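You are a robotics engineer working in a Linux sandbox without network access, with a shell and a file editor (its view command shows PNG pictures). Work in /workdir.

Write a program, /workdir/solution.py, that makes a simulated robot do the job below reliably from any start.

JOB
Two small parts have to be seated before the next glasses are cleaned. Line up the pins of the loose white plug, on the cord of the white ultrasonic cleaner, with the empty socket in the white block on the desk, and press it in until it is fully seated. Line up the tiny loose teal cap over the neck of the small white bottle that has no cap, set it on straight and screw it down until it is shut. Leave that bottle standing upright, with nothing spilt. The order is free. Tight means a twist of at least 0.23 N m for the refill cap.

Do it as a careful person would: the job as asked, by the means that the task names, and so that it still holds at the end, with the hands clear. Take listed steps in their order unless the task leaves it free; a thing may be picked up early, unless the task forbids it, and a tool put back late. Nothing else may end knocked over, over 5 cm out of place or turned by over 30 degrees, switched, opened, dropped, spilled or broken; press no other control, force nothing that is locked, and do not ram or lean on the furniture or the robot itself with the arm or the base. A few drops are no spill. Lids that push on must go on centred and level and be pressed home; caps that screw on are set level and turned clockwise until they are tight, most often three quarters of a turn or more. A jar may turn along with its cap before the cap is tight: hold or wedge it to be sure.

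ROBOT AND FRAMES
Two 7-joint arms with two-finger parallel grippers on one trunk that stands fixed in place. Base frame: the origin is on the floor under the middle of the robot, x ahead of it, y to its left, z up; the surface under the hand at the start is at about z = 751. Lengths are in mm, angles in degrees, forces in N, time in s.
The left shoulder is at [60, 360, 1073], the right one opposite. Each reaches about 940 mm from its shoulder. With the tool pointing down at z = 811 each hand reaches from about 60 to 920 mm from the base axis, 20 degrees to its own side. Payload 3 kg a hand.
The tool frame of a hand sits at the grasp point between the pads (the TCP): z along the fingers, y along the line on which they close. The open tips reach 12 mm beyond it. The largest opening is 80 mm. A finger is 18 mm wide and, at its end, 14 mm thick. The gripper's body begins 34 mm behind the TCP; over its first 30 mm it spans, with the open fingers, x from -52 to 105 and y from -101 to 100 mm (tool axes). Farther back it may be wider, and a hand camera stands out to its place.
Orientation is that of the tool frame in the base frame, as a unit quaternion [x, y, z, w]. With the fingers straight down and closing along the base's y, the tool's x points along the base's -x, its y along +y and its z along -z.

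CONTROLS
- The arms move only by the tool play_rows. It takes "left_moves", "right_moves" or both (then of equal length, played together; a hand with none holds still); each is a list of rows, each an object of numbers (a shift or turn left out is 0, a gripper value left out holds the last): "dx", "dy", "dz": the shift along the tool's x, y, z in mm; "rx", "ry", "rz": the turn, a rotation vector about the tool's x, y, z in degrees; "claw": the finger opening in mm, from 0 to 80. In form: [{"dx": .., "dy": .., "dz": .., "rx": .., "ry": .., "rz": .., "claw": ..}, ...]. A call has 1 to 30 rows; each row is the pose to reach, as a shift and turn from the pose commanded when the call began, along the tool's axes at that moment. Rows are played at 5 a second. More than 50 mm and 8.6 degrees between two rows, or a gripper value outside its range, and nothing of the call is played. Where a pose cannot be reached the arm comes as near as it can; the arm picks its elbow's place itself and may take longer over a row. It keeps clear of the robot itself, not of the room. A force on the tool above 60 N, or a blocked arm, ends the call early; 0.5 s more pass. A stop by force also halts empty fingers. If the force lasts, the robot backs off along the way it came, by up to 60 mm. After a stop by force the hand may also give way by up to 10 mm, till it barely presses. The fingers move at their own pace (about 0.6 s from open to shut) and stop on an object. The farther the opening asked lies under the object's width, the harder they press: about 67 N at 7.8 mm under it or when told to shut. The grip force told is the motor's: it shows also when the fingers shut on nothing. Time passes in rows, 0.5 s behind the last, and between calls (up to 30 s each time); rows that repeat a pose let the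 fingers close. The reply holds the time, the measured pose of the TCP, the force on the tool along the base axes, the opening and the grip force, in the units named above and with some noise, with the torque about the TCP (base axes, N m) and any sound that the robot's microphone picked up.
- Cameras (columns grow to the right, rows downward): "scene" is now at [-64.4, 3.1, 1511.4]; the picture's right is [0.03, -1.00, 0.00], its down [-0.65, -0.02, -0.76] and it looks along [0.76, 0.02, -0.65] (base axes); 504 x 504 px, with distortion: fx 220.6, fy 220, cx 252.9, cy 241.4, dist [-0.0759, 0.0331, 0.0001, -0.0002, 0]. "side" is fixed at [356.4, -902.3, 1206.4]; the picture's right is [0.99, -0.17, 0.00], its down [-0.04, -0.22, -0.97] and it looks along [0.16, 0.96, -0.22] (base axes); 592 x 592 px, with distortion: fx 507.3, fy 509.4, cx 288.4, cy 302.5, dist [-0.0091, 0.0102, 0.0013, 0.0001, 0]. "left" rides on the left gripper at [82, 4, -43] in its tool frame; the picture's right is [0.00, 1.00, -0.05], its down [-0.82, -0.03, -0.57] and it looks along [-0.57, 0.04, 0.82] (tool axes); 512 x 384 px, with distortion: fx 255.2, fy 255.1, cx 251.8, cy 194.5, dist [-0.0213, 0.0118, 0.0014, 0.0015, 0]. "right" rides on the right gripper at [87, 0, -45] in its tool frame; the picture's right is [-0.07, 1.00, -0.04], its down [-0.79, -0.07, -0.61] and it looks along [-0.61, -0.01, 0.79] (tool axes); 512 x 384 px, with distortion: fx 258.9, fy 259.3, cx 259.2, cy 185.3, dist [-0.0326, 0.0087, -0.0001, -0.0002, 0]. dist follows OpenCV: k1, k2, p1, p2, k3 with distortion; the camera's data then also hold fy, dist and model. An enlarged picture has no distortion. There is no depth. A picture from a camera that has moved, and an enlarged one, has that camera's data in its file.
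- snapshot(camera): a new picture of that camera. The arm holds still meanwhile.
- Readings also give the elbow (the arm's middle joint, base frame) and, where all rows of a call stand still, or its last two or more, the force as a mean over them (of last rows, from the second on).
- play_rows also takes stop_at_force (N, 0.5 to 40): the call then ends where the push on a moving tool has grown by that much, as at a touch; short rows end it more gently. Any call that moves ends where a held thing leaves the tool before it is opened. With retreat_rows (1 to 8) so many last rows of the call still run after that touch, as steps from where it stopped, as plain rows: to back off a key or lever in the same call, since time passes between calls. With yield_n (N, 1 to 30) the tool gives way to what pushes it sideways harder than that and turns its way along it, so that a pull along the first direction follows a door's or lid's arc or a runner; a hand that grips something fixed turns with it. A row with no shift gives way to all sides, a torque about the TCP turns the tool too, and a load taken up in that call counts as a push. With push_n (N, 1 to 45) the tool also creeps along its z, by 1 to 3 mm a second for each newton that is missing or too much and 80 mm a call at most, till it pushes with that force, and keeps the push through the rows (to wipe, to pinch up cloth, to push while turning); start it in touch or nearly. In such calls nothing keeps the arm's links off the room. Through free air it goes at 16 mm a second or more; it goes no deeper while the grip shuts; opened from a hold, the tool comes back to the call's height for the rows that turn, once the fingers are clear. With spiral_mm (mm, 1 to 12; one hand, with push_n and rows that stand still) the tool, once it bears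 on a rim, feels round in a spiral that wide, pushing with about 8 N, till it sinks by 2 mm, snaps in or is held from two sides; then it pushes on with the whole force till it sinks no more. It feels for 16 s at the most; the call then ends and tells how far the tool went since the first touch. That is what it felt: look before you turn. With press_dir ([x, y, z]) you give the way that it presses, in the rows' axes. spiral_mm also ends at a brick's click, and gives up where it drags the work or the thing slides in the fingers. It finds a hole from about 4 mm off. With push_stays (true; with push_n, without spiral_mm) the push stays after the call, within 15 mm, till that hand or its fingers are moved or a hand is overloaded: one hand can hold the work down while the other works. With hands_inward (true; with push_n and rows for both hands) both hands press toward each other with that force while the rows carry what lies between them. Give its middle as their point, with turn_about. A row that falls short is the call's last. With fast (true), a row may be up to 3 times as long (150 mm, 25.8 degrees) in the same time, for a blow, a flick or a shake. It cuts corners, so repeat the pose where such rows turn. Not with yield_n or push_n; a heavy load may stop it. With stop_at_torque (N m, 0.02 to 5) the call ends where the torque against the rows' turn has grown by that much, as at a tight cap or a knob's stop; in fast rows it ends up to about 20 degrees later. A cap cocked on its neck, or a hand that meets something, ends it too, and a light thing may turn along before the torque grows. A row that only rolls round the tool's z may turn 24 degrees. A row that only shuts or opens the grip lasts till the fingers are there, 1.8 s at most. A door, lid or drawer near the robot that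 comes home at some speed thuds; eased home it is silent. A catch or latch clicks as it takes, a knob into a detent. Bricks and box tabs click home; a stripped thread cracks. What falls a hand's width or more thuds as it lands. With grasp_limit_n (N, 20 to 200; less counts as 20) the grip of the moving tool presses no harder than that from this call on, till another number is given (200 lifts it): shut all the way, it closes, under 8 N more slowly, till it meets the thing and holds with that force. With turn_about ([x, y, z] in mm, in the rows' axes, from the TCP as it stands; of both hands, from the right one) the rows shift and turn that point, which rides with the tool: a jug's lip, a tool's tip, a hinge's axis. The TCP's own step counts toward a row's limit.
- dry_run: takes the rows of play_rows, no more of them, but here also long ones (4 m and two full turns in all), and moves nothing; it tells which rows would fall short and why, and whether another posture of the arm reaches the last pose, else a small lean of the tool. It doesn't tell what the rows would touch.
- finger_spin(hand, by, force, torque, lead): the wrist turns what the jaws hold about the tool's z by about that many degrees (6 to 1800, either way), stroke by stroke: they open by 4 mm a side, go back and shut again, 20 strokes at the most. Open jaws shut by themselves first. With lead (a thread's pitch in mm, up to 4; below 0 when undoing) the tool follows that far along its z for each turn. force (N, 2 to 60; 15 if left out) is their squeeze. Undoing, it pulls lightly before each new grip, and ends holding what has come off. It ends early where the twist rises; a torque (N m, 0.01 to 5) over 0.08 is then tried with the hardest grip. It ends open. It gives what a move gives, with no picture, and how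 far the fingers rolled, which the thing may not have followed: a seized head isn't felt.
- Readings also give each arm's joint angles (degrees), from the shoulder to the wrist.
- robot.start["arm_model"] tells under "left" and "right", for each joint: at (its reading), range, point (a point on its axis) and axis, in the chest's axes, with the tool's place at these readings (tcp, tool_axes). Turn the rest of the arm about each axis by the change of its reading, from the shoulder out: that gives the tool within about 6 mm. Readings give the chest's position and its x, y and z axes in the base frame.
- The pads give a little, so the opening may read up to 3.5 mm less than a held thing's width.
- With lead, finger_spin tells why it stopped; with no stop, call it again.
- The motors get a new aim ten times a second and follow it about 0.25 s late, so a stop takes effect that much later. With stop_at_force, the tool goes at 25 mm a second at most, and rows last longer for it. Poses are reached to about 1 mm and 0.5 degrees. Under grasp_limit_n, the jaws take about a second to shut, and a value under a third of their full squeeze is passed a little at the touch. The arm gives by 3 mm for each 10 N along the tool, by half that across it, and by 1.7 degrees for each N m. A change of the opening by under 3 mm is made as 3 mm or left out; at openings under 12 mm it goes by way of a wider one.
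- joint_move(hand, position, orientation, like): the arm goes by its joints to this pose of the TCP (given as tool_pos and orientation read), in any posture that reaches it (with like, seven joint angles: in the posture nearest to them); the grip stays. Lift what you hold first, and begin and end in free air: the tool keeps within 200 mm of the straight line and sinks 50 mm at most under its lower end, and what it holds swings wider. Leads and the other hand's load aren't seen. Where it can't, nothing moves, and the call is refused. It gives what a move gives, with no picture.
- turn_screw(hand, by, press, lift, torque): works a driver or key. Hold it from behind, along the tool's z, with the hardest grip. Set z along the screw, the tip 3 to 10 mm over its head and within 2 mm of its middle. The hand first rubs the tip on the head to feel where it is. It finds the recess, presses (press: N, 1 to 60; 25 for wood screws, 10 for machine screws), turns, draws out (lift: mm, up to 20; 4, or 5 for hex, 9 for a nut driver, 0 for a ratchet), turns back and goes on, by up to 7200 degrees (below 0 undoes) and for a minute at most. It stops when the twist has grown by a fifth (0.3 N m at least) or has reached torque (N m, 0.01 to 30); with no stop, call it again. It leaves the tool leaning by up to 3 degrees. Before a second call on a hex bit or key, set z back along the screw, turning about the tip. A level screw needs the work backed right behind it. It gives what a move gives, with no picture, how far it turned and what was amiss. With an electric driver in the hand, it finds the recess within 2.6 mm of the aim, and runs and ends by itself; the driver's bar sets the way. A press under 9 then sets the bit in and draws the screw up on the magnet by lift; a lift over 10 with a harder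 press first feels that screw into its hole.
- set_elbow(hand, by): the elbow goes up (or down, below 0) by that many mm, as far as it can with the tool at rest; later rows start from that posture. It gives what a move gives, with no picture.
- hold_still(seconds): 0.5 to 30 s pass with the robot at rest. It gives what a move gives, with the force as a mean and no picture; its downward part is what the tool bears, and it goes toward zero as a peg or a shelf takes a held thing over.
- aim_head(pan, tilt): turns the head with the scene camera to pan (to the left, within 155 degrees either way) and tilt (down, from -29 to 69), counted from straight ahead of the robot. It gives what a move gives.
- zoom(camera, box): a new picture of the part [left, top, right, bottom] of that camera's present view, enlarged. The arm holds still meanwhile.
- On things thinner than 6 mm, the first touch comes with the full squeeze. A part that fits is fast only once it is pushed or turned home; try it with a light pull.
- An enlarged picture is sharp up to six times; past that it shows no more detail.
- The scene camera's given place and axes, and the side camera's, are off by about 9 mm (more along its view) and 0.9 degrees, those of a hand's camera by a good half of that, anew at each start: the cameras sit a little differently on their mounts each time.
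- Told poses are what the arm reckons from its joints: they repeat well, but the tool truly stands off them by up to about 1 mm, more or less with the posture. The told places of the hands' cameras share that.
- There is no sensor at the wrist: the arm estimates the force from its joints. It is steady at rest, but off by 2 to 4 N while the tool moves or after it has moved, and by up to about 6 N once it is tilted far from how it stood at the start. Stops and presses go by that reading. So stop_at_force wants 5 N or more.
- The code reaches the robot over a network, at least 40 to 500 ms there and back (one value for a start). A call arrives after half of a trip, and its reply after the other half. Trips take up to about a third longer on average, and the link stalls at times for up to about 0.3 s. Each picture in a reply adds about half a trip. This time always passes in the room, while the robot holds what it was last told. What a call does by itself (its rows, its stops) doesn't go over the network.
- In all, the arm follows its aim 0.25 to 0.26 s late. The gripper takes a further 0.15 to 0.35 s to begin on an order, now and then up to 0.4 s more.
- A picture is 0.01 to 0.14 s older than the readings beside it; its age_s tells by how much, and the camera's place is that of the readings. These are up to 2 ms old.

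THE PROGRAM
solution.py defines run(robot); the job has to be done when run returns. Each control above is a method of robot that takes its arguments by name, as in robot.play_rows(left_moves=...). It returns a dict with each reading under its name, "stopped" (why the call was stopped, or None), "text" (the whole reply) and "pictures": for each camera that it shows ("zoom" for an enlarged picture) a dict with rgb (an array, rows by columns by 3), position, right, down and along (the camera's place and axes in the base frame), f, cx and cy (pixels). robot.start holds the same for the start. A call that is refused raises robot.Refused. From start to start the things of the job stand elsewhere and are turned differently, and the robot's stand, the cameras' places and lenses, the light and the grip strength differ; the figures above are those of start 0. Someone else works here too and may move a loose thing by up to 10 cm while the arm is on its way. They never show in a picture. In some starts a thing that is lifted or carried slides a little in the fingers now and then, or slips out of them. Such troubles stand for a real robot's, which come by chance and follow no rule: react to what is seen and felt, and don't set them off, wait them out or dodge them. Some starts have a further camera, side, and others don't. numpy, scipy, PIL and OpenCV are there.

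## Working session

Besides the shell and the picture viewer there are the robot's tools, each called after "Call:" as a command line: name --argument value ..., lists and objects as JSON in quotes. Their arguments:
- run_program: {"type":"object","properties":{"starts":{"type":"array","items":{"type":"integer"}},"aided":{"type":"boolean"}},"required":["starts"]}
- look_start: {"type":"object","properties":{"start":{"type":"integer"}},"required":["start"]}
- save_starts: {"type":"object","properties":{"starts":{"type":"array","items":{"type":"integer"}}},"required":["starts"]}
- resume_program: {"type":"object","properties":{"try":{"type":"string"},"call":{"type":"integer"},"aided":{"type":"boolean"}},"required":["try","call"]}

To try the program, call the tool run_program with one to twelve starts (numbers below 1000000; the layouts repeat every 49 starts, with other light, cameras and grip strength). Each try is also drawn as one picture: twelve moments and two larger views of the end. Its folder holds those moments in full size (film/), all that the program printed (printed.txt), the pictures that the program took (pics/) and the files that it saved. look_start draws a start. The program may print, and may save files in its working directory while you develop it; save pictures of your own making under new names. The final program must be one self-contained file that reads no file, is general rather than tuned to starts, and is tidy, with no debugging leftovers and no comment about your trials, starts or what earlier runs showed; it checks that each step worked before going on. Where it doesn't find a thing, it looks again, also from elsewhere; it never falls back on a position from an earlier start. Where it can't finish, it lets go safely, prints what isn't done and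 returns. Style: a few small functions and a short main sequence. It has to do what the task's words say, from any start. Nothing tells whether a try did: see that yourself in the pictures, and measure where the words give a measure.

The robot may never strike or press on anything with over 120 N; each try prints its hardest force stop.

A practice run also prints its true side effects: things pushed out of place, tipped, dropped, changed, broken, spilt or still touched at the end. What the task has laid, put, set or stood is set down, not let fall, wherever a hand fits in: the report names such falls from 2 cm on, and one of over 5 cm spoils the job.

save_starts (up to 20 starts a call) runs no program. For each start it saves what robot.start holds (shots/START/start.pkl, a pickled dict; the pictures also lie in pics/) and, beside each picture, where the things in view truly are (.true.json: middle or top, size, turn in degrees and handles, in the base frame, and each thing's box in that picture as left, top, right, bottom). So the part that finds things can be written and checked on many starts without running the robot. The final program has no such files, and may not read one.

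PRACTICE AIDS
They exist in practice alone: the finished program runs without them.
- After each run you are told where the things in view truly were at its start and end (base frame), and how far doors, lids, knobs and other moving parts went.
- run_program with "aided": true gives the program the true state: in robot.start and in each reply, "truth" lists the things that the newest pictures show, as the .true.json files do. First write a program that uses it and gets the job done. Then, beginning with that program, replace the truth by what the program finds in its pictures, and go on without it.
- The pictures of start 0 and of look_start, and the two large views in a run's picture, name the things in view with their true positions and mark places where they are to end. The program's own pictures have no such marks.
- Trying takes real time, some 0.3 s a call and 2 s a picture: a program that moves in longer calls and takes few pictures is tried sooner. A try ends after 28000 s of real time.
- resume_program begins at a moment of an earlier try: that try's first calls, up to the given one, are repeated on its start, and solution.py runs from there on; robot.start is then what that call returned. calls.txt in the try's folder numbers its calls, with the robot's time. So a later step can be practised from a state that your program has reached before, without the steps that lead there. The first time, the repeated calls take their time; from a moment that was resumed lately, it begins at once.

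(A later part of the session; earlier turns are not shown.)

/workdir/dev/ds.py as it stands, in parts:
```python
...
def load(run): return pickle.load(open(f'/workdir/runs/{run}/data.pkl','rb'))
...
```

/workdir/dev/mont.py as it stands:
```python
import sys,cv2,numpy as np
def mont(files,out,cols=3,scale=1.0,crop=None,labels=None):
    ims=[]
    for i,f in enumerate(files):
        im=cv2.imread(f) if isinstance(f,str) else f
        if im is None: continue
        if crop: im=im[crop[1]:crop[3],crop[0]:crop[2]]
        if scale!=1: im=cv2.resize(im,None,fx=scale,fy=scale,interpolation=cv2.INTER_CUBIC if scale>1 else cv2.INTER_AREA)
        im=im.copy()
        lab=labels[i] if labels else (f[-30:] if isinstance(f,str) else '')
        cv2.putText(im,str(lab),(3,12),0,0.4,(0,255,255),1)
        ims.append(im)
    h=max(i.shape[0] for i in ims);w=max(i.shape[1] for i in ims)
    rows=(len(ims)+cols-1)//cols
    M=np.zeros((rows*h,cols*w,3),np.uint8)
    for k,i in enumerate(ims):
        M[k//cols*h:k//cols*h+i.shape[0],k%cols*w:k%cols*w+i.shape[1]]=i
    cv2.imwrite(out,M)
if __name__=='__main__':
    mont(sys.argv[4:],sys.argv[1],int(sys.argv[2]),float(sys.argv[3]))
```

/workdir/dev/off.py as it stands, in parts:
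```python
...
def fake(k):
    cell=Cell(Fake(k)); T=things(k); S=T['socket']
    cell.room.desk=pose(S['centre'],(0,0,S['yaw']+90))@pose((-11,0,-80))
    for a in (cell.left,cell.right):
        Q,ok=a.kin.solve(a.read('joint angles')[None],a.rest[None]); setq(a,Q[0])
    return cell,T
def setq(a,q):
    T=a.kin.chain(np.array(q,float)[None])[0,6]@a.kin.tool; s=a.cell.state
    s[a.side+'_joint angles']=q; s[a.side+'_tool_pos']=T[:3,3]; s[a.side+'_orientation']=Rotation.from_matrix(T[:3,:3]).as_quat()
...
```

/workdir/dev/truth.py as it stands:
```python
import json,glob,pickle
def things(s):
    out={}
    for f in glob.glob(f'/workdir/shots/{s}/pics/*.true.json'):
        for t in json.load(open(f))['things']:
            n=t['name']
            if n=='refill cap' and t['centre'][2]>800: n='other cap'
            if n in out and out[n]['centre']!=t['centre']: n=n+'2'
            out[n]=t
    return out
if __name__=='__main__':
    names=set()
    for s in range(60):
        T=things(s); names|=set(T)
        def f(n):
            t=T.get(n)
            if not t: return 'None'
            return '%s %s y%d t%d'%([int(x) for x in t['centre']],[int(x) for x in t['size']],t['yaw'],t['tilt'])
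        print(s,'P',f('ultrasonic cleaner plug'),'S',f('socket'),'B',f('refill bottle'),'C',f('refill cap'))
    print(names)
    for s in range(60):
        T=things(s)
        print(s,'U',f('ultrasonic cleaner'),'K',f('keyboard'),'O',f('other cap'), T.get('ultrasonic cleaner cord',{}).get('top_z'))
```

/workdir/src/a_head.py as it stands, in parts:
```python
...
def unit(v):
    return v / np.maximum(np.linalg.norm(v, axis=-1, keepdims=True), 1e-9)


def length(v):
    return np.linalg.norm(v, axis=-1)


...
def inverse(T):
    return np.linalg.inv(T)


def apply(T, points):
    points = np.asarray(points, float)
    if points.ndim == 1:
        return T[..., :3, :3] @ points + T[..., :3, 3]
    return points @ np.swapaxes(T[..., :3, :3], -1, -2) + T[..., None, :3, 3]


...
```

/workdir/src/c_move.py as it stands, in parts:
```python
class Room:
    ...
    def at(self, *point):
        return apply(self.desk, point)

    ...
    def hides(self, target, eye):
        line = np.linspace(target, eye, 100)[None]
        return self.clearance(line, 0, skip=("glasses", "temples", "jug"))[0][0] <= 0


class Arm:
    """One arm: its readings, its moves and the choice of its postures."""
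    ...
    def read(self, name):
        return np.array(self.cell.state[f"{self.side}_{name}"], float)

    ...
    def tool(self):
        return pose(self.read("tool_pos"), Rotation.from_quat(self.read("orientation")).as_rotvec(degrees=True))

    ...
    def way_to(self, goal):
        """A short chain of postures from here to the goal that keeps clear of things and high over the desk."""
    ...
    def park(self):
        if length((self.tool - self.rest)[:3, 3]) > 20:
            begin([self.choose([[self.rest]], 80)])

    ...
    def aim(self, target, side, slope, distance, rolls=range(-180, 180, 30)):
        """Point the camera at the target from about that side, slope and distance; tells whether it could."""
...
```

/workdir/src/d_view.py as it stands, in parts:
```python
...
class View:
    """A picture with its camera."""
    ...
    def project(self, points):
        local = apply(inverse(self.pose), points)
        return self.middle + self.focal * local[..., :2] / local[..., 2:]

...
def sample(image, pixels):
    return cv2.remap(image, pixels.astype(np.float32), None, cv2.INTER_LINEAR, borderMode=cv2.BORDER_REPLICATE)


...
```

```bash
cd /workdir && cat src/g_cap.py dev/aid.py dev/t1.py dev/off.py dev/mk.sh
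```

```text
# ---------------------------------------------------------------- the cap

def hook(arm, held, mouth, heading, turn):
    """Catch the neck with one side of the cap's rim, level the cap and lower it; tells whether it sank on."""
    def at(out, depth, tilt):
        rim = pose(mouth, heading * UP) @ pose((10.3 + out, 0, -depth), (0, tilt, 0))
        return rim @ pose((-10.3, 0, 0), (turn - heading) * UP) @ inverse(held)

    arm.settle(at(2.8, -6, 18))
    path = ((2.8, -2, 18), (2.8, 2, 18), (2.8, 2, 18), (0, 2, 18), (-1.5, 2, 18), (-2.2, 2.3, 12), (-2.8, 2.6, 6),
            (-3.3, 3, 0), (-3.3, 3, 0))
    before = arm.read("wrist_force")[2]
    arm.play([inverse(arm.tool) @ at(*step) for step in path])
    if arm.read("wrist_force")[2] - before < 6:
        arm.move(at(-2, 13, 0), 2, stop_at_force=7)
    return (arm.tool @ held)[2, 3] < mouth[2] - 4


def seat_cap(arm, held, bottle, heading):
    """Set the held cap on the neck, each new try at a slightly different turn."""
    home = bottle
    for turn in (0, 10, -10, 5, -5, 15, 2, 12, -8, 7, -3, -13):
        arm.move(tool_pose(bottle + 150 * UP, heading), 20)
        bottle = confirm(arm, BOTTLE, bottle, 25)
        if arm.read("finger_gap") < 20:
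            raise Failed("the cap slipped out of the fingers")
        cap = arm.tool @ held
        cap = fit(CAP, cap, [arm.view(cap[:3, 3], 30)], (0.1, 0.3, 3, 0, 0.5, 0), (6, 4, 3, 2, 1.5, 1)).place
        held = inverse(arm.tool) @ cap
        towards_home = heading if (bottle - home) @ arm.tool[:3, 0] > -6 else heading + 180
        if hook(arm, held, bottle + 104 * UP, towards_home, turn):
            return
    raise Failed("the cap did not go on the neck")


def set_cap(cell):
    """Pick the cap up and set it on the bottle."""
    bottle, cap = find_bottle(cell), find_cap(cell)
    stops = ((cap, 130, 0), (cap, 16, 0), (cap, 130, 0), (bottle, 150, 0), (bottle, 122, 18), (bottle, 122, -18))
    routes = [[tool_pose(foot + z * UP, heading, lean) for foot, z, lean in stops] for heading in range(0, 360, 20)]
    _, arm, route, _ = begin([arm.choose(routes, 50, margin=12) for arm in cell.arms])
    heading = heading_of(route[0])
    arm.grip(50)
    arm.move(tool_pose(confirm(arm, CAP, cap, 25) + 60 * UP, heading), 20)
    cap = confirm(arm, CAP, cap, 25)
    grasp = tool_pose(cap + 16 * UP, heading)
    arm.approach(grasp)
    try:
        if not 22 < arm.grip(0) < 28:
            raise Failed("the fingers missed the cap")
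        held = inverse(arm.tool) @ pose(cap)
        arm.move(shifted(grasp, 125 * UP), 20)
        seat_cap(arm, held, bottle, heading)
    except Failed:
        if arm.read("finger_gap") > 10:
            arm.put_back([shifted(arm.tool, 25 * UP), shifted(grasp, 125 * UP), grasp])
        raise
    finally:
        arm.withdraw(50)


def plan_screwing(cell, bottle):
    """Plans for one hand to hold the bottle from the side and the other to turn the cap from across it."""
    holds = []
    for arm, heading in itertools.product(cell.arms, range(0, 360, 15)):
        grips = [tool_pose(bottle + z * UP, heading, lean) @ pose((0, 0, -3)) for lean, z in ((84, 62), (78, 57), (70, 50))]
        plan = arm.choose([[g @ pose((50, 0, -80)), g @ pose((10, 0, -55)), g] for g in grips], 70, margin=15, skip=["bottle"])
        holds += [plan] if plan else []
    options = list(itertools.product((50, 62), (245, 225, 205, 185, 165), (60, 30)))
    pairs = []
    for hold in sorted(holds, key=lambda plan: -plan.worth):
        routes = []
        for lean, across, stroke in options:
            turn = [tool_pose(bottle + 108 * UP, heading_of(hold.route[0]) + across - a, lean) for a in (0, stroke)]
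            routes.append([turn[0] @ pose((0, 0, -60)), *turn])
        beside = hold.arm.kin.solve(hold.posture[None], hold.route[-1])[0][0]
        turn = hold.arm.other.choose(routes, 40, [o[2] / 50 for o in options], 20, skip=["bottle"], beside=beside)
        pairs += [(hold, turn)] if turn else []
        if len(pairs) == 8:
            break
    if not pairs:
        raise Failed("there is no room for both hands at the bottle")
    return max(pairs, key=lambda pair: pair[0].worth + pair[1].worth)


def stroke(arm, turns, squeeze, enough):
    """Turn the cap by each of the turns till the twist is enough, and let go. Gives the twist that it bore."""
    def twist():
        return -arm.other.read("ft_torque")[2]

    arm.grip(0, squeeze)
    down, start = -arm.tool[2, :3], twist()
    for turn in turns:
        steps = [pose(turn=down * a) for a in np.linspace(0, turn, int(turn / 7) + 2)[1:]]
        arm.play(steps, **(dict(push_n=6, press_dir=down.tolist()) if turn > 5 else {}))
        if twist() - start > enough:
            break
    loaded = twist()
    arm.grip(38)
    return min(loaded - start, loaded - twist())


def screw_cap(cell):
    """Hold the bottle and turn the cap down till it is tight."""
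    seen = find_bottle(cell)
    hold, turn = plan_screwing(cell, seen)
    holder, arm = hold.arm, turn.arm
    sweep = length(turn_of(inverse(turn.route[1]) @ turn.route[2]))
    with contextlib.ExitStack() as afterwards:
        holder.grip(70)
        holder.travel(hold.posture)
        holder.move(shifted(hold.route[1], confirm(holder, BOTTLE, seen, 25) - seen), 15)
        bottle = confirm(holder, BOTTLE, seen, 25)
        afterwards.callback(holder.move, hold.route[0], 15)
        afterwards.callback(holder.withdraw, 70, 50)
        holder.approach(shifted(hold.route[2], bottle - seen))
        if not 38 < holder.grip(0, 45) < 47:
            raise Failed("the fingers missed the bottle")
        arm.grip(38)
        arm.travel(turn.posture)
        grasp = shifted(turn.route[1], confirm(arm, CAP, bottle + 96 * UP, 9) - seen - 95 * UP)
        afterwards.callback(arm.park)
        afterwards.callback(arm.withdraw, 38, 60)
        arm.approach(grasp)
        for _ in range(int(800 / sweep)):
            twist = stroke(arm, [sweep], 22, 1)
            if twist > 0.1:
                arm.move(grasp)
                if stroke(arm, [1] * 14, 45, 0.45) > 0.3:
                    return
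            grasp = shifted(grasp, -sweep / 180 * UP)
            arm.move(grasp)
    raise Failed("the cap did not become tight")


import pickle, time, traceback
np.set_printoptions(precision=2,suppress=True,linewidth=220)
LOG=open('log.txt','w'); CALLS=open('long.txt','w'); DATA={}; CELL=[]; DEPTH=[0]
def log(*a):
    print(*a,file=LOG,flush=True); print(*a,file=CALLS,flush=True)
def tr(cell=None): return {k:v[-1] for k,v in DATA.get('truth',{}).items()}
def brief(x):
    if isinstance(x,Fit): return 'Fit(%.2f %s)'%(x.share,brief(x.place))
    if isinstance(x,Plan): return 'Plan(%.2f %s %s %s)'%(x.worth,x.arm.side,x.posture.round(),brief(x.route[-1]))
    if isinstance(x,np.ndarray) and x.shape==(4,4): return '%s z%s h%.0f'%(x[:3,3].round(1),x[:3,2].round(2),heading_of(x))
    if isinstance(x,np.ndarray) and x.size>12: return 'arr%s'%(x.shape,)
    if isinstance(x,tuple): return ' | '.join(map(brief,x))
    if isinstance(x,float): return '%.2f'%x
    return str(x)
def show(arm,tag,names=()):
    o=arm.cell.state;T=tr();h=arm.side
    log(tag,o['time'],o[h+'_tool_pos'],'F',o[h+'_wrist_force'],'gap',o[h+'_finger_gap'],*[(T[n]['centre'],T[n]['yaw'],T[n]['tilt']) for n in names if n in T])
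def pack(v): return dict(rgb=cv2.imencode('.png',v.raw)[1],position=v.pose[:3,3],right=v.pose[:3,0],down=v.pose[:3,1],along=v.pose[:3,2],f=v.focal,cx=v.middle[0],cy=v.middle[1])
def dump(): pickle.dump(DATA,open('data.pkl','wb'))
class Spy:
    def __init__(s,r): s.r=r; s.start=r.start; s.Refused=r.Refused; s.note(r.start); s.n=0
    def note(s,o):
        for t in o.get('truth',[]):
            if t['name']=='refill cap' and t['centre'][1]>380 and t['centre'][2]>800: continue
            DATA.setdefault('truth',{}).setdefault(t['name'],[]).append(t)
        return o
    def __getattr__(s,n):
        def call(**k):
            s.n+=1
            try: o=s.note(getattr(s.r,n)(**k))
            except s.Refused as e:
                log('REFUSED',s.n,n,e,np.round(k.get('like',0)),np.round(k.get('position',0)),'from',CELL and 'hand' in k and CELL[0].state[k['hand']+'_joint angles']); raise
            h=k.get('hand') or ('left' if 'left_moves' in k else 'right' if 'right_moves' in k else None)
            if h:
                extra=[l[:200] for l in o['text'].split('\n') if not l.startswith(('left_','right_','chest','head','time','right joints','left joints'))]
                line=('   #%d'%s.n,n[:5],h[0],o['time'],o[h+'_tool_pos'],'F',o[h+'_wrist_force'],'Tz',o['left_ft_torque'][2],o['right_ft_torque'][2],'gap',o[h+'_finger_gap'],o[h+'_grasp_force'],np.round(o[h+'_joint angles']),{a:b for a,b in k.items() if a in('push_n','stop_at_force','spiral_mm')} or '',extra or '')
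                (log if (extra and n=='play_rows' and 'stop_at_force' not in k) or (o['stopped'] and n!='play_rows') else lambda *a:print(*a,file=CALLS,flush=True))(*line)
            else: print('   #%d'%s.n,n,k.get('camera',''),file=CALLS)
            return o
        return call
_vi=View.__init__
def _v(s,p,*a): _vi(s,p,*a); s.raw=np.asarray(p['rgb'],np.uint8)
View.__init__=_v
_ci=Cell.__init__
def _c(s,r): _ci(s,Spy(r)); CELL[:]=[s]
Cell.__init__=_c
def trace(name,note=None,owner=None):
    f=getattr(owner,name) if owner else globals().get(name)
    if f is None: return
    def g(*a,**k):
        t=time.process_time()
        try: r=f(*a,**k)
        except Failed as e: log('#%d'%CELL[0].robot.n,name,'FAILED',e); raise
        log('#%d'%CELL[0].robot.n,name,brief(r) if r is not None else '',(note(r,*a,**k) or '') if note else '','(%.0fs)'%(time.process_time()-t) if time.process_time()-t>5 else ''); return r
    setattr(owner,name,g) if owner else globals().__setitem__(name,g)
def store(tag,**k): DATA.setdefault(tag,[]).append(k)
def _sv(r,cell):
    DATA['desk']=cell.room.desk; DATA['corr']=cell.corrections
    return 'socket %s yaw %.1f '%(cell.room.at(11,0,80).round(1),turn_of(cell.room.desk)[2]-90)+' '.join(str(np.r_[c[:3,3],turn_of(c)].round(1)) for c in cell.corrections.values())+' n=%d'%((len(calibrate.r.fun)-18)/4)
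trace('survey',_sv)
trace('measure',lambda r,c,s,f,**k:('cap' if s is CAP else 'bottle')+' '+getattr(c,'side','scene'))
trace('fit_plug',lambda r,v,m,z:store('fit_plug',views=[pack(x) for x in v],middle=m,z=z,r=tuple(r)) or len(v))
trace('trace_cord',lambda r,room,v,p:store('cord',views=[pack(x) for x in v],plug=p,r=r,boxes=dict(room.boxes)))
trace('hook',lambda r,arm,held,mouth,h,t:'held %s turn %d depth %.1f'%(brief(held),t,(arm.tool@held)[2,3]-mouth[2]))
trace('stroke',lambda r,arm,*a:'%s gap %s F %s'%(arm.tool[:3,3].round(1),a[1],arm.other.read('wrist_force')))
for n in ('set_cap','plan_screwing','screw_cap'): trace(n)
def attempt(f,*a):
    try: f(*a); return True
    except Failed as e: log('failed',e)
    except Exception: log(traceback.format_exc())
    finally: dump()
def run(robot):
    cell=Cell(robot)
    if not attempt(survey,cell): return
    for step in (set_cap,screw_cap):
        for k in range(3):
            if attempt(step,cell): break
        else: break
    attempt(find_plug,cell); attempt(cell.right.park)
import sys,glob,pickle,os,time
sys.path.insert(0,'/workdir/dev')
from truth import things
exec(''.join(open(f).read() for f in sorted(glob.glob('/workdir/src/[a-y]_*.py'))))
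np.set_printoptions(precision=2,suppress=True,linewidth=220)
class Fake:
    def __init__(s,k): s.start=pickle.load(open(f'/workdir/shots/{k}/start.pkl','rb'))
def fake(k):
    cell=Cell(Fake(k)); T=things(k); S=T['socket']
    cell.room.desk=pose(S['centre'],(0,0,S['yaw']+90))@pose((-11,0,-80))
    for a in (cell.left,cell.right):
        Q,ok=a.kin.solve(a.read('joint angles')[None],a.rest[None]); setq(a,Q[0])
    return cell,T
def setq(a,q):
    T=a.kin.chain(np.array(q,float)[None])[0,6]@a.kin.tool; s=a.cell.state
    s[a.side+'_joint angles']=q; s[a.side+'_tool_pos']=T[:3,3]; s[a.side+'_orientation']=Rotation.from_matrix(T[:3,:3]).as_quat()
def why(a,q,claw,n=3):
    c,r=a.kin.spheres(q[None],claw); L=apply(inverse(a.cell.room.desk),c[0]); o=[]
    g=L[:,2]-r; g[:2]+=25; o.append((g.min().round(),'floor',int(g.argmin())))
    for name,(lo,hi) in a.cell.room.boxes.items():
        g=length(L-np.clip(L,lo,hi))-r; o.append((g.min().round(),name,int(g.argmin())))
    return ' '.join('%s#%d:%d'%(b,c,a) for a,b,c in sorted(o)[:n])
#!/bin/bash
# mk.sh test-file [src parts...]
cd /workdir; t=$1; cat src/[a-y]_*.py dev/aid.py $t > solution.py
```

```bash
cd /workdir && python - <<'E'
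s=open('src/c_move.py').read()
s=s.replace("line = np.linspace(target, eye, 100)[None]","line = np.linspace(target + unit(eye - target), eye, 100)[None]")
open('src/c_move.py','w').write(s)
E
cat > /tmp/a.py <<'E'
exec(open('/workdir/dev/off.py').read())
for k in (13,32,0,23,40):
    cell,T=fake(k)
    cell.room.boxes["bottle"] = [(-620, -80, 0), (-220, 600, 110)]
    def trv(a,q):
        w=a.way_to(q); print('   way',len(w),length(np.diff(w,axis=0)).sum().round(),end=' '); setq(a,q)
    Arm.travel=trv
    print(k,cell.room.at(0,0,80))
    for arm in (cell.right, cell.left):
        for side, slope, distance, roll in ((185, 40, 330, 0), (230, 35, 220, -75), (150, 35, 220, 75),(180, 25, 160, 180), (190, 55, 240, 180)):
            t=time.time(); target=cell.room.at(0,0,80)
            r=arm.aim(target, side, slope, distance, (roll, roll - 30, roll + 30))
            c=arm.tool@arm.mount
            print(arm.side,side,slope,distance,roll,r,(c[:3,3]-target).round(),apply(inverse(c),target).round(),arm.read('joint angles').round(),'%.1f'%(time.time()-t))
        arm.park(); print()
E
python /tmp/a.py
```

```text
13 [ 898.02 -230.42  821.  ]
   way 2 147.0 right 185 40 330 0 True [-252.  -22.  212.] [ -0.  -0. 330.] [  19.   20.    0.  127. -137.   52.    3.] 0.0
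   way 4 262.0 right 230 35 220 -75 True [-200. -238.  218.] [ -0.  -0. 380.] [-46.  49.  30.  88.  64.  74.  18.] 0.3
   way 4 218.0 right 150 35 220 75 True [-234.   41.  166.] [  0.   0. 290.] [ 27.  36.  -2.  92. -61.  57.  17.] 0.3
   way 4 102.0 right 180 25 160 180 True [-208.    0.   97.] [ -0.  -0. 230.] [ 10.  34.  -1. 105.  -8.   9.  19.] 0.2
   way 4 95.0 right 190 55 240 180 True [-223.   39.  211.] [ -0.   0. 310.] [ -1.  23.  11. 106.  16.  28.  32.] 0.3
   way 4 102.0 
   way 2 179.0 left 185 40 330 0 True [-252.  -22.  212.] [ -0.   0. 330.] [  59.   53.  -19.   74. -106.   32.  -74.] 0.0
left 230 35 220 -75 False [-252.  -22.  212.] [ -0.   0. 330.] [  59.   53.  -19.   74. -106.   32.  -74.] 0.3
   way 4 194.0 left 150 35 220 75 True [-234.   41.  166.] [  0.  -0. 290.] [21. 55. 21. 77. -3. -1. 72.] 0.2
   way 2 49.0 left 180 25 160 180 True [-290.    0.  135.] [  0.   0. 320.] [ 44.  51.  -3.  70. -27.  23.  80.] 0.2
   way 2 52.0 left 190 55 240 180 True [-288.   51.  273.] [  0.   0. 400.] [31. 46. 15. 58. -9. 52. 50.] 0.3
   way 2 140.0 
32 [ 940.06 -275.85  837.  ]
   way 2 183.0 right 185 40 330 0 True [-252.  -22.  212.] [  0.  -0. 330.] [-40.  27.  41. 121. 144.  42. -17.] 0.0
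   way 4 133.0 right 230 35 220 -75 True [-130.  -75.  161.] [ -0.   0. 220.] [-27.  54.  24.  79.  72.  51.  26.] 0.4
   way 4 220.0 right 150 35 220 75 True [-234.   41.  166.] [  0.   0. 290.] [ 25.  38.  -5.  87. -64.  60.  12.] 0.4
   way 4 80.0 right 180 25 160 180 True [-208.    0.   97.] [ -0.   0. 230.] [  8.  37.  -3.  95. -10.  20.  16.] 0.2
   way 4 45.0 right 190 55 240 180 True [-223.   39.  211.] [  0.   0. 310.] [11. 34. -2. 79. -5. 58. 21.] 0.3
   way 2 101.0 
   way 2 192.0 left 185 40 330 0 True [-252.  -22.  212.] [ -0.  -0. 330.] [ 58.  67. -27.  50. -79.  21. -92.] 0.0
left 230 35 220 -75 False [-252.  -22.  212.] [ -0.  -0. 330.] [ 58.  67. -27.  50. -79.  21. -92.] 0.3
   way 4 216.0 left 150 35 220 75 True [-234.   41.  166.] [ -0.   0. 290.] [33. 65.  8. 50. 10. 18. 73.] 0.2
   way 2 39.0 left 180 25 160 180 True [-273.   99.  135.] [  0.   0. 320.] [35. 57.  5. 58. -8. 27. 42.] 0.2
left 190 55 240 180 False [-273.   99.  135.] [  0.   0. 320.] [35. 57.  5. 58. -8. 27. 42.] 0.3
   way 2 150.0 
0 [ 834.03 -198.77  831.  ]
   way 2 147.0 right 185 40 330 0 True [-252.  -22.  212.] [  0.   0. 330.] [  23.   13.    2.  139. -139.   64.    1.] 0.0
   way 4 240.0 right 230 35 220 -75 True [-200. -238.  218.] [ -0.   0. 380.] [-38.  37.  17. 100.  70.  86.   6.] 0.5
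   way 4 194.0 right 150 35 220 75 True [-234.   41.  166.] [ -0.  -0. 290.] [ 31.  31.   1. 101. -65.  68.  20.] 0.4
   way 4 100.0 right 180 25 160 180 True [-208.    0.   97.] [ -0.  -0. 230.] [ 16.  26.  -3. 115. -27.  15.  34.] 0.4
   way 4 73.0 right 190 55 240 180 True [-223.  -39.  211.] [  0.   0. 310.] [ 13.  17.   6. 109. -32.  48.   3.] 0.5
   way 4 83.0 
   way 4 172.0 left 185 40 330 0 True [-252.  -22.  212.] [ -0.  -0. 330.] [ 70.  65. -20.  55. -67.  73. -42.] 0.1
left 230 35 220 -75 False [-252.  -22.  212.] [ -0.  -0. 330.] [ 70.  65. -20.  55. -67.  73. -42.] 0.3
   way 4 196.0 left 150 35 220 75 True [-234.   41.  166.] [  0.  -0. 290.] [  8.  47.  38. 100.   9. -14.  61.] 0.2
   way 4 120.0 left 180 25 160 180 True [-208.   -0.   97.] [  0.   0. 230.] [ 41.  62.   4.  50. -29.  47.  58.] 0.2
   way 4 37.0 left 190 55 240 180 True [-223.  -39.  211.] [ -0.   0. 310.] [ 35.  50.  11.  61. -12.  45.  80.] 0.5
   way 4 164.0 
23 [941.04 -49.96 819.  ]
   way 2 144.0 right 185 40 330 0 True [-252.  -22.  212.] [  0.   0. 330.] [  27.   35.    7.  105. -123.   54.  -10.] 0.0
   way 4 257.0 right 230 35 220 -75 True [ -96. -115.  161.] [  0.   0. 220.] [-13.  76.  38.  49.  40.  51.  48.] 0.4
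   way 4 265.0 right 150 35 220 75 True [-195.   34.  212.] [  0.   0. 290.] [ 48.  56. -18.  69. -67.  55. -31.] 0.5
   way 4 128.0 right 180 25 160 180 True [-208.    0.   97.] [ -0.  -0. 230.] [15. 47.  6. 86. -3.  7. 45.] 0.4
   way 4 73.0 right 190 55 240 180 True [-223.  -39.  211.] [  0.  -0. 310.] [ 16.  45.   8.  65. -11.  56.  19.] 0.5
   way 4 127.0 
   way 2 151.0 left 185 40 330 0 True [-252.  -22.  212.] [ -0.  -0. 330.] [ 59.  53. -21.  78. -87.  57. -30.] 0.0
left 230 35 220 -75 False [-252.  -22.  212.] [ -0.  -0. 330.] [ 59.  53. -21.  78. -87.  57. -30.] 0.3
   way 4 240.0 left 150 35 220 75 True [-234.   41.  166.] [  0.   0. 290.] [-13.  54.  48.  93.   6.   3.  44.] 0.3
   way 4 187.0 left 180 25 160 180 True [-208.   -0.   97.] [  0.  -0. 230.] [ 30.  63.   1.  49. -23.  45.  41.] 0.2
   way 4 38.0 left 190 55 240 180 True [-223.  -39.  211.] [  0.   0. 310.] [24. 53.  9. 55. -4. 52. 60.] 0.4
   way 4 154.0 
40 [ 973. -152.  830.]
   way 2 153.0 right 185 40 330 0 True [-252.  -22.  212.] [ -0.   0. 330.] [  21.   30.    0.  110. -135.   48.  -11.] 0.0
   way 4 271.0 right 230 35 220 -75 True [-130.  -75.  161.] [ -0.  -0. 220.] [-32.  73.  57.  73.  31.  23.  41.] 0.4
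   way 4 269.0 right 150 35 220 75 True [-234.   41.  166.] [  0.   0. 290.] [ 39.  56. -15.  61. -47.  64.  -2.] 0.4
   way 4 145.0 right 180 25 160 180 True [-208.   -0.   97.] [  0.   0. 230.] [ 3. 47. 13. 85.  2. 12. 22.] 0.1
   way 4 74.0 right 190 55 240 180 True [-223.  -39.  211.] [  0.   0. 310.] [ 17.  42.   3.  70. -26.  55.  -8.] 0.3
   way 4 117.0 
   way 2 184.0 left 185 40 330 0 True [-252.  -22.  212.] [  0.   0. 330.] [  51.   55.  -18.   71. -125.   34.  -52.] 0.0
left 230 35 220 -75 False [-252.  -22.  212.] [  0.   0. 330.] [  51.   55.  -18.   71. -125.   34.  -52.] 0.3
   way 4 249.0 left 150 35 220 75 True [-234.   41.  166.] [ -0.   0. 290.] [ 6. 65. 40. 66. 13. 10. 45.] 0.2
   way 4 53.0 left 180 25 160 180 True [-290.   -0.  135.] [  0.   0. 320.] [30. 54.  7. 65. -8. 23. 57.] 0.5
   way 2 65.0 left 190 55 240 180 True [-288.   51.  273.] [ -0.   0. 400.] [25. 63. 17. 27.  0. 71. 42.] 0.3
   way 2 162.0 
```

```bash
cd /workdir && dev/mk.sh dev/t1.py
```

```text
(no output)
```

Call:
run_program --starts '[13,32]'

```text
start 13: the program ran to its end; ended at 276 s after 179 calls; force stops 0; side effects: none; picture: runs/028_start13/film.png
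truly, at the start (base frame, mm): ultrasonic cleaner plug middle [746.0, -56.0, 762.0], turned -43.0 degrees; socket middle [909.0, -231.0, 821.0], turned -93.0 degrees; refill bottle middle [535.0, 182.0, 793.0], turned -49.0 degrees; refill cap middle [527.0, -88.0, 748.0], turned -54.0 degrees; cleaner start button middle [679.0, 116.0, 825.0], slid to -0.0 (shut 0.0, open 2.0); cleaner lid middle [743.0, 173.0, 834.0], turned to -0.0 degrees (shut 0.0, open 98.0); refill cap middle [680.0, 480.0, 842.0], turned -110.0 degrees; ultrasonic cleaner middle [732.0, 174.0, 784.0], turned -93.0 degrees; empty refill bottle middle [680.0, 480.0, 795.0], turned -110.0 degrees; ultrasonic cleaner cord middle [749.0, -59.0, 771.0]; measuring jug middle [547.0, 569.0, 814.0], turned -93.0 degrees; lens brush middle [749.0, 375.0, 749.0], turned -54.0 degrees
truly, at the end (base frame, mm): ultrasonic cleaner plug middle [746.0, -56.0, 762.0], turned -43.0 degrees; socket middle [909.0, -231.0, 821.0], turned -93.0 degrees; refill bottle middle [537.0, 182.0, 793.0], turned -50.0 degrees; measuring jug middle [547.0, 569.0, 814.0], turned -93.0 degrees
truly, parts that move: cleaner start button slides from 0 (shut) to 2 (open) mm: -0 at the start, -0 to -0 on the way, -0 at the end; cleaner lid turns from 0 (shut) to 98 (open) degrees: -0 at the start, -0 to -0 on the way, -0 at the end; reading glasses left temple turns from 84 (shut) to 0 (open) degrees: 0 at the start, 0 to 0 on the way, 0 at the end; reading glasses right temple turns from 88 (shut) to 0 (open) degrees: 0 at the start, 0 to 0 on the way, 0 at the end; top pedestal drawer slides from 0 (shut) to 455 (open) mm: 0 at the start, 0 to 0 on the way, 0 at the end; monitor screen turns from 0 (shut) to 15 (open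) degrees: -0 at the start, -0 to -0 on the way, -0 at the end; computer power button slides from 0 (shut) to 2 (open) mm: -0 at the start, -0 to -0 on the way, -0 at the end; middle pedestal drawer slides from 0 (shut) to 455 (open) mm: 0 at the start, 0 to 0 on the way, 0 at the end

start 32: the program ran to its end; ended at 277 s after 185 calls; force stops 0; side effects: none; picture: runs/028_start32/film.png
truly, at the start (base frame, mm): ultrasonic cleaner plug middle [708.0, -14.0, 774.0], turned -153.0 degrees; socket middle [951.0, -277.0, 837.0], turned -96.0 degrees; refill bottle middle [553.0, 68.0, 809.0], turned -103.0 degrees; cleaner start button middle [736.0, 80.0, 841.0], slid to -0.0 (shut 0.0, open 2.0); cleaner lid middle [803.0, 134.0, 850.0], turned to -0.0 degrees (shut 0.0, open 98.0); keyboard middle [979.0, 37.0, 1046.0], turned -91.0 degrees; ultrasonic cleaner middle [792.0, 135.0, 799.0], turned -96.0 degrees; refill cap middle [590.0, -137.0, 764.0], turned -72.0 degrees; ultrasonic cleaner cord middle [766.0, -30.0, 824.0]; refill cap middle [777.0, 437.0, 858.0], turned -81.0 degrees; lens brush middle [850.0, 306.0, 764.0], turned -40.0 degrees
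truly, at the end (base frame, mm): ultrasonic cleaner plug middle [708.0, -14.0, 774.0], turned -153.0 degrees; socket middle [951.0, -277.0, 837.0], turned -96.0 degrees; refill bottle middle [556.0, 70.0, 809.0], turned -101.0 degrees; measuring jug middle [619.0, 561.0, 829.0], turned -139.0 degrees
truly, parts that move: cleaner start button slides from 0 (shut) to 2 (open) mm: -0 at the start, -0 to -0 on the way, -0 at the end; cleaner lid turns from 0 (shut) to 98 (open) degrees: -0 at the start, -0 to -0 on the way, -0 at the end; desk lamp switch slides from 0 (shut) to 2 (open) mm: -0 at the start, -0 to -0 on the way, -0 at the end; reading glasses left temple turns from 84 (shut) to 0 (open) degrees: 0 at the start, 0 to 0 on the way, 0 at the end; reading glasses right temple turns from 88 (shut) to 0 (open) degrees: 0 at the start, 0 to 0 on the way, 0 at the end; top pedestal drawer slides from 0 (shut) to 455 (open) mm: 0 at the start, 0 to 0 on the way, 0 at the end; computer power button slides from 0 (shut) to 2 (open) mm: -0 at the start, -0 to -0 on the way, -0 at the end; monitor screen turns from 0 (shut) to 15 (open) degrees: -0 at the start, -0 to -0 on the way, -0 at the end
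```

```bash
cd /workdir && cat runs/028_start13/log.txt; echo; cat runs/028_start32/log.txt
```

```text
#51 survey  socket [ 907.8 -230.9  821. ] yaw -93.1 [ 1.8 -1.2 -5.6  0.4  0.7  0.2] [-5.2  0.2  0.6 -0.1 -0.   0. ] [-1.2 -1.9 -5.6 -0.  -0.2  0. ] n=10 
#53 measure Fit(1.00 [534.3 183.1 741. ] z[0. 0. 1.] h180) bottle scene 
#55 measure Fit(0.99 [524.3 -86.7 741. ] z[0. 0. 1.] h180) cap scene 
#59 measure Fit(0.99 [526.4 -88.1 741.7] z[0. 0. 1.] h180) cap right 
#61 measure Fit(0.99 [526.8 -88.2 740.9] z[0. 0. 1.] h180) cap right 
#70 measure Fit(1.00 [534.8 181.4 741.7] z[0. 0. 1.] h180) bottle right 
#77 hook True held [-0.6 -0.4 15.5] z[-0.01 -0.   -1.  ] h-140 turn 0 depth -7.7 
#79 set_cap   
#83 measure Fit(0.87 [536.6 184.5 741. ] z[0. 0. 1.] h180) bottle scene 
#83 plan_screwing Plan(2.49 right [ 73.  46.  -8.  94. -78.  66. -44.] [533.9 185.2 792.1] z[ 0.91 -0.24 -0.34] h-15) | Plan(3.80 left [ -5.  47.  12.  85.  24. 102.  30.] [536.6 184.5 849. ] z[-0.76  0.44 -0.47] h150)  
#89 measure Fit(0.81 [536.8 183.7 742.8] z[0. 0. 1.] h180) bottle right 
#91 measure Fit(0.79 [537.  183.2 742.3] z[0. 0. 1.] h180) bottle right 
#99 measure Fit(0.99 [538.4 182.3 837.5] z[0. 0. 1.] h180) cap left 
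#107 stroke 0.01 [538.1 182.1 850.2] gap 22 F [-0.1 -1.4  1.3] 
#111 stroke 0.01 [538.3 182.2 848.2] gap 22 F [-0.7 -0.5  1.3] 
#115 stroke 0.01 [538.9 182.8 846.3] gap 22 F [-0.7  0.1  1.1] 
#119 stroke -0.18 [538.2 181.9 847.6] gap 22 F [-0.8 -0.3  1.1] 
#123 stroke -0.03 [538.2 181.6 848.1] gap 22 F [-0.9 -0.9  1.6] 
#127 stroke -0.11 [538.9 182.2 847. ] gap 22 F [-1.3  0.5  0.4] 
#131 stroke -0.03 [538.5 182.5 845.8] gap 22 F [-1.8 -1.1 -0.1] 
#135 stroke -0.07 [538.2 182.3 846.3] gap 22 F [-0.2  0.   1. ] 
#139 stroke -0.05 [538.5 182.3 845.1] gap 22 F [-1.3 -0.6  1. ] 
#143 stroke 0.56 [541.1 180.4 845.4] gap 22 F [-2.   0.2  0.1] 
#150 stroke 0.49 [535.3 186.  844.7] gap 45 F [-1.5  0.4  0.8] 
#158 screw_cap   
#177 fit_plug Fit(1.12 [743.2 -59.4 769.6] z[-0.24 -0.38  0.89] h137) 4 
#177 trace_cord arr(701, 3)  

#45 survey  socket [ 949.5 -277.3  836.9] yaw -95.5 [-3.5  2.3 -4.5 -0.7 -1.1 -0.1] [-0.3  2.8 -4.7 -0.1 -0.1 -0.3] [ 1.1 -0.8 -4.4 -0.2  0.5  0.1] n=9 
#47 measure Fit(0.88 [555.5  63.4 756.9] z[0. 0. 1.] h180) bottle scene 
#49 measure Fit(0.99 [ 593.2 -139.7  756.9] z[0. 0. 1.] h180) cap scene 
#53 measure Fit(0.99 [ 590.1 -137.8  757.9] z[0. 0. 1.] h180) cap right 
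#55 measure Fit(0.99 [ 590.6 -137.6  757.1] z[0. 0. 1.] h180) cap right 
#64 measure Fit(1.00 [552.5  67.4 758. ] z[0. 0. 1.] h180) bottle right 
#71 hook True held [ 0.6 -0.  16.3] z[-0.01 -0.01 -1.  ] h-140 turn 0 depth -7.9 
#73 set_cap   
#77 measure Fit(0.81 [559.4  64.7 756.9] z[0. 0. 1.] h180) bottle scene 
#77 plan_screwing Plan(2.53 right [ 67.  39.  -7. 104. -73.  72. -40.] [557.   66.1 807.9] z[ 0.81 -0.47 -0.34] h-30) | Plan(3.77 left [  9.  52.  14.  69.  17. 102.  35.] [559.4  64.7 864.9] z[-0.54  0.54 -0.64] h135)  
#82 measure Fit(0.80 [555.8  69.8 757.9] z[0. 0. 1.] h180) bottle right 
#84 measure Fit(0.78 [555.7  69.8 757.5] z[0. 0. 1.] h180) bottle right 
#94 measure Fit(0.99 [557.9  68.7 853.6] z[0. 0. 1.] h180) cap left 
#102 stroke 0.00 [557.5  68.4 866.1] gap 22 F [-1.5  1.3  1.3] 
#106 stroke -0.17 [558.1  68.1 864.7] gap 22 F [-2.4  1.2  1. ] 
#110 stroke 0.01 [558.1  68.6 862.4] gap 22 F [-3.5  1.3  0.6] 
#114 stroke 0.14 [558.3  69.  864.1] gap 22 F [-3.2  1.9  0.6] 
#131 stroke -0.02 [557.6  68.2 865.2] gap 45 F [-2.8  2.2 -0.5] 
#135 stroke -0.01 [558.   68.8 865. ] gap 22 F [-2.8  1.5  0.1] 
#139 stroke 0.01 [558.3  69.3 861.7] gap 22 F [-2.6  1.9 -0.1] 
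#143 stroke -0.19 [557.1  69.  864.2] gap 22 F [-2.6  0.4  1.1] 
#147 stroke 0.03 [558.4  67.9 862.9] gap 22 F [-2.5  1.1  1.2] 
#151 stroke 0.42 [559.1  67.4 861.7] gap 22 F [-2.6  2.  -0.1] 
#157 stroke 0.45 [557.5  70.7 862.4] gap 45 F [-2.   0.9  0.7] 
#164 screw_cap   
#183 fit_plug Fit(0.82 [680.2  25.3 787.4] z[ 0.91 -0.32  0.27] h-29) 4 
#183 trace_cord arr(58610, 3)  
```

View /workdir/runs/028_start13/film.png

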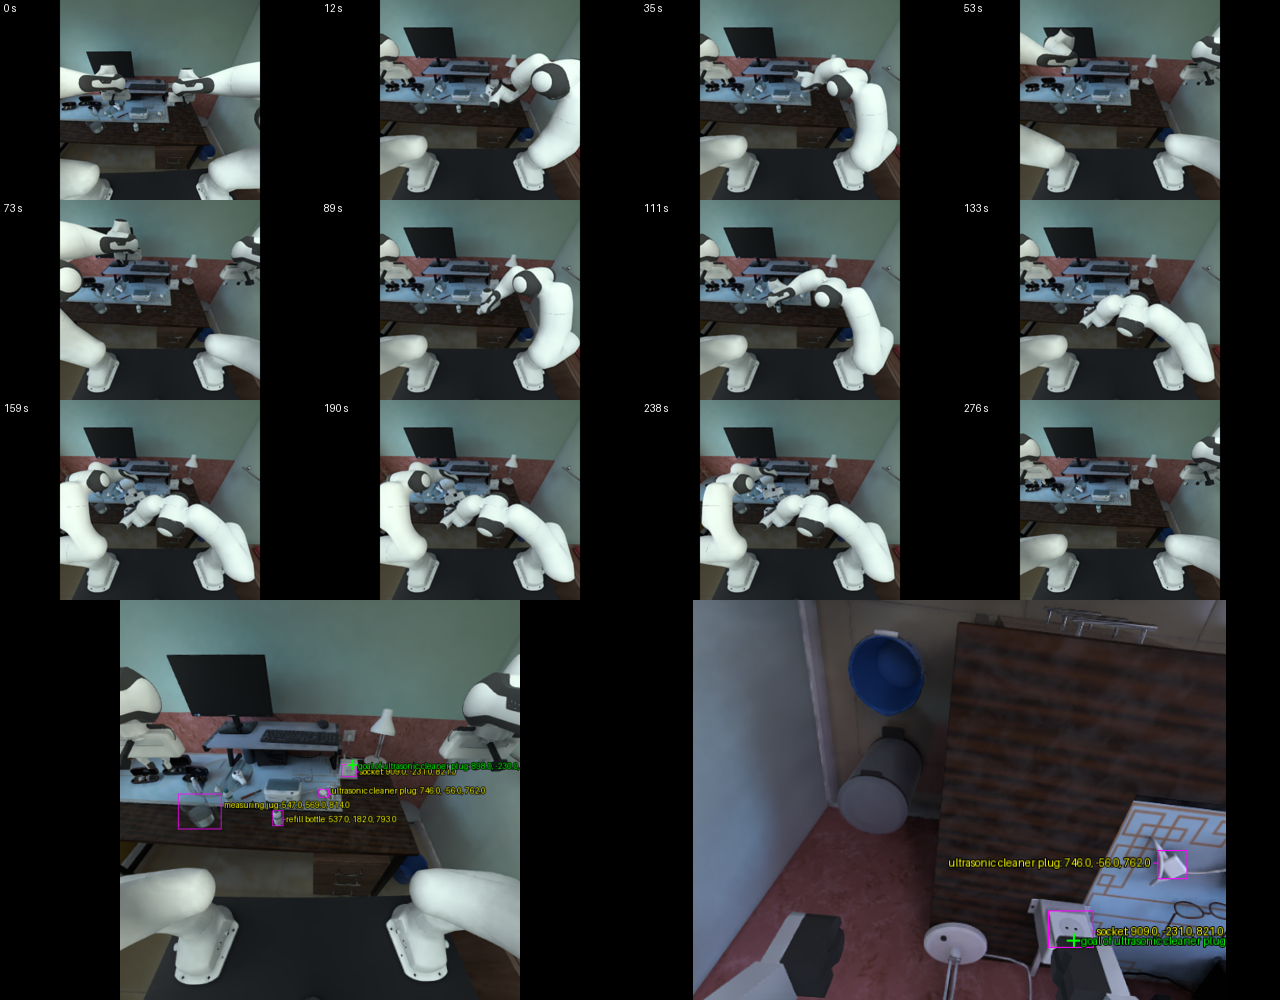

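```bash
cd /workdir && cat dev/ds.py && ls runs/028_start32/pics | tail -22 && python dev/mont.py /tmp/m.png 3 0.6 $(ls runs/028_start32/pics/*.png | tail -9)
```

```text
exec(open('/workdir/dev/off.py').read())
from mont import mont
def load(run): return pickle.load(open(f'/workdir/runs/{run}/data.pkl','rb'))
def bgr(v): return np.ascontiguousarray(np.clip(v.rgb if isinstance(v,View) else v['rgb'],0,255).astype(np.uint8)[...,::-1])
def calib(D):
    v=View(D['scene_socket'][0]); px=find_holes(v,831); P=v.on_level(px,831); sights=[('scene',v,px)]
    for cam,tag in (('left','left_socket'),('right','socket')):
        for p in D[tag]:
            v=View(p); sights.append((cam,v,find_holes(v,831)))
    return calibrate(sights,pose(P.mean(0)-[0,0,80]))
def draw(v,shape,place,half=None):
    im=bgr(v); im=np.clip(im*(200/np.percentile(im,98)),0,255).astype(np.uint8)
    for p in outline(shape,place,v)[1]: cv2.circle(im,tuple((p*8).round().astype(int)),6,(0,0,255),-1,cv2.LINE_AA,3)
    if half:
        c=v.project(place[:3,3]); r=int(half*v.scale(place[:3,3])); im=cv2.resize(cv2.getRectSubPix(im,(2*r,2*r),tuple(c.round())),(300,300),interpolation=cv2.INTER_CUBIC)
    return im
103_zoom.json
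103_zoom.png
115_zoom.json
115_zoom.png
200_zoom.json
200_zoom.png
204_zoom.json
204_zoom.png
205_zoom.json
205_zoom.png
207_zoom.json
207_zoom.png
208_zoom.json
208_zoom.png
211_zoom.json
211_zoom.png
212_zoom.json
212_zoom.png
215_zoom.json
215_zoom.png
216_zoom.json
216_zoom.png
```

View /tmp/m.png

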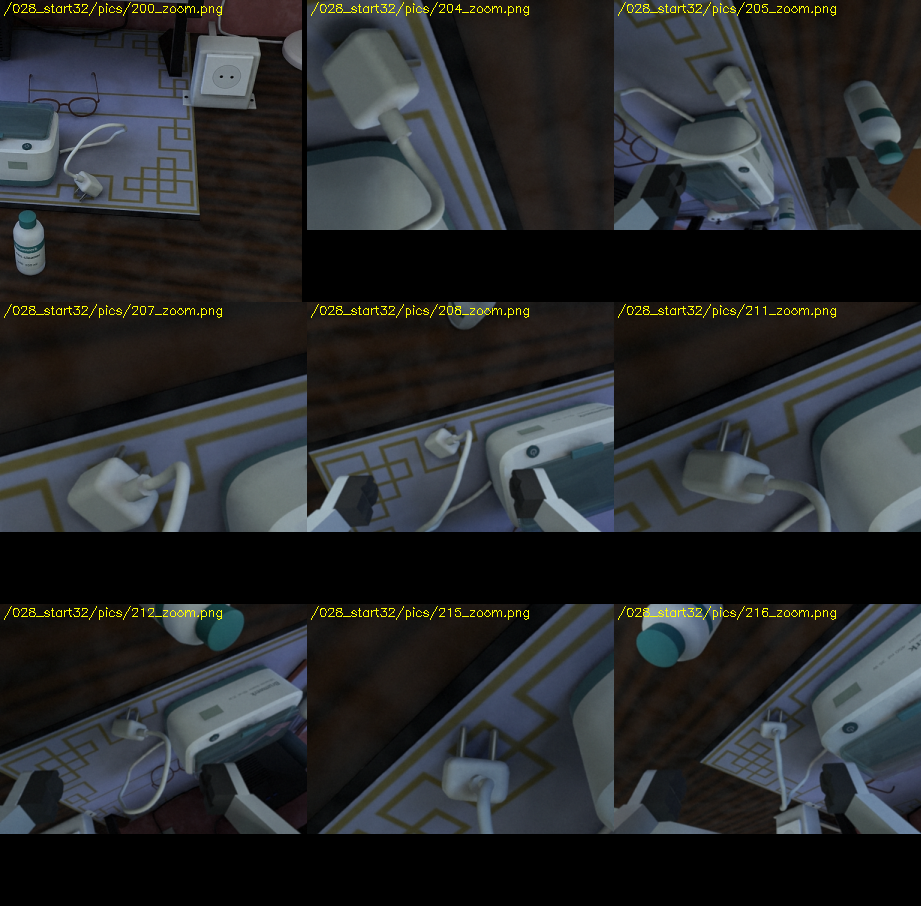

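```bash
cd /workdir && cat > /tmp/a.py <<'E'
exec(open('/workdir/dev/ds.py').read())
import json
D=load('019_start0'); print({k:(len(v) if hasattr(v,'__len__') else v) for k,v in D.items()})
print(open('/workdir/runs/028_start32/pics/200_zoom.json').read())
# chroma in start pictures (side/left/right/scene) of the mat and block
from PIL import Image
for k in range(0,49,2):
    cell,T=fake(k); out=[]
    for cam in ('right',):
        v=View(cell.robot.start['pictures'][cam])
        print(k,end=' ')
    v=View(cell.robot.start['pictures']['scene'])
    pts=apply(cell.room.desk,np.array([(x,y,2) for x in range(-260,0,20) for y in range(100,280,20)],float))
    c=np.median(sample(v.rgb,v.project(pts[None]))[0],0)
    print(c)
E
python /tmp/a.py 2>&1 | head -30; cat dev/truth.py
```

```text
{'truth': 21, 'scene_socket': 1, 'scene_front': 1, 'scene_cap': 1, 'scene_mat': 1, 'left_socket': 3, 'left_cap': 1, 'left_bottle': 1, 'socket': 5, 'mat': 4, 'plug': 4, 'cap': 2, 'bottle': 2, 'neck': 2}
{"position": [-73.7, -0.0, 1508.0], "right": [-0.0005, -1.0, 0.0], "down": [-0.7068, 0.0003, -0.7074], "along": [0.7074, -0.0004, -0.7068], "f": 1090.9, "cx": 98.9, "cy": 365.2, "age_s": 0.085}
0 [103.4  115.43 127.25]
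2 [84.25 88.82 95.19]
4 [ 93.26  95.49 109.71]
6 [119.55 112.53 108.81]
8 [87.92 89.04 95.63]
10 [74.07 81.23 94.76]
12 [ 85.69  91.76 103.13]
14 [ 85.87  97.52 107.98]
16 [ 95.7  100.88 117.11]
18 [ 97.54  94.95 114.7 ]
20 [89.31 83.52 94.71]
22 [88.24 87.23 98.26]
24 [ 89.35  93.78 106.58]
26 [ 80.86  89.89 104.87]
28 [ 91.51  96.27 112.77]
30 [76.18 84.55 94.66]
32 [77.42 83.89 98.9 ]
34 [ 90.87 101.45 101.11]
36 [65.19 66.04 73.76]
38 [ 88.1   99.02 107.24]
40 [ 99.66 102.75 123.44]
42 [109.09 110.64 124.45]
44 [ 94.32 100.84 111.92]
46 [113.6  112.62 133.33]
48 [ 89.39 101.32 127.85]
import json,glob,pickle
def things(s):
    out={}
    for f in glob.glob(f'/workdir/shots/{s}/pics/*.true.json'):
        for t in json.load(open(f))['things']:
            n=t['name']
            if n=='refill cap' and t['centre'][2]>800: n='other cap'
            if n in out and out[n]['centre']!=t['centre']: n=n+'2'
            out[n]=t
    return out
if __name__=='__main__':
    names=set()
    for s in range(60):
        T=things(s); names|=set(T)
        def f(n):
            t=T.get(n)
            if not t: return 'None'
            return '%s %s y%d t%d'%([int(x) for x in t['centre']],[int(x) for x in t['size']],t['yaw'],t['tilt'])
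        print(s,'P',f('ultrasonic cleaner plug'),'S',f('socket'),'B',f('refill bottle'),'C',f('refill cap'))
    print(names)
    for s in range(60):
        T=things(s)
        print(s,'U',f('ultrasonic cleaner'),'K',f('keyboard'),'O',f('other cap'), T.get('ultrasonic cleaner cord',{}).get('top_z'))
```

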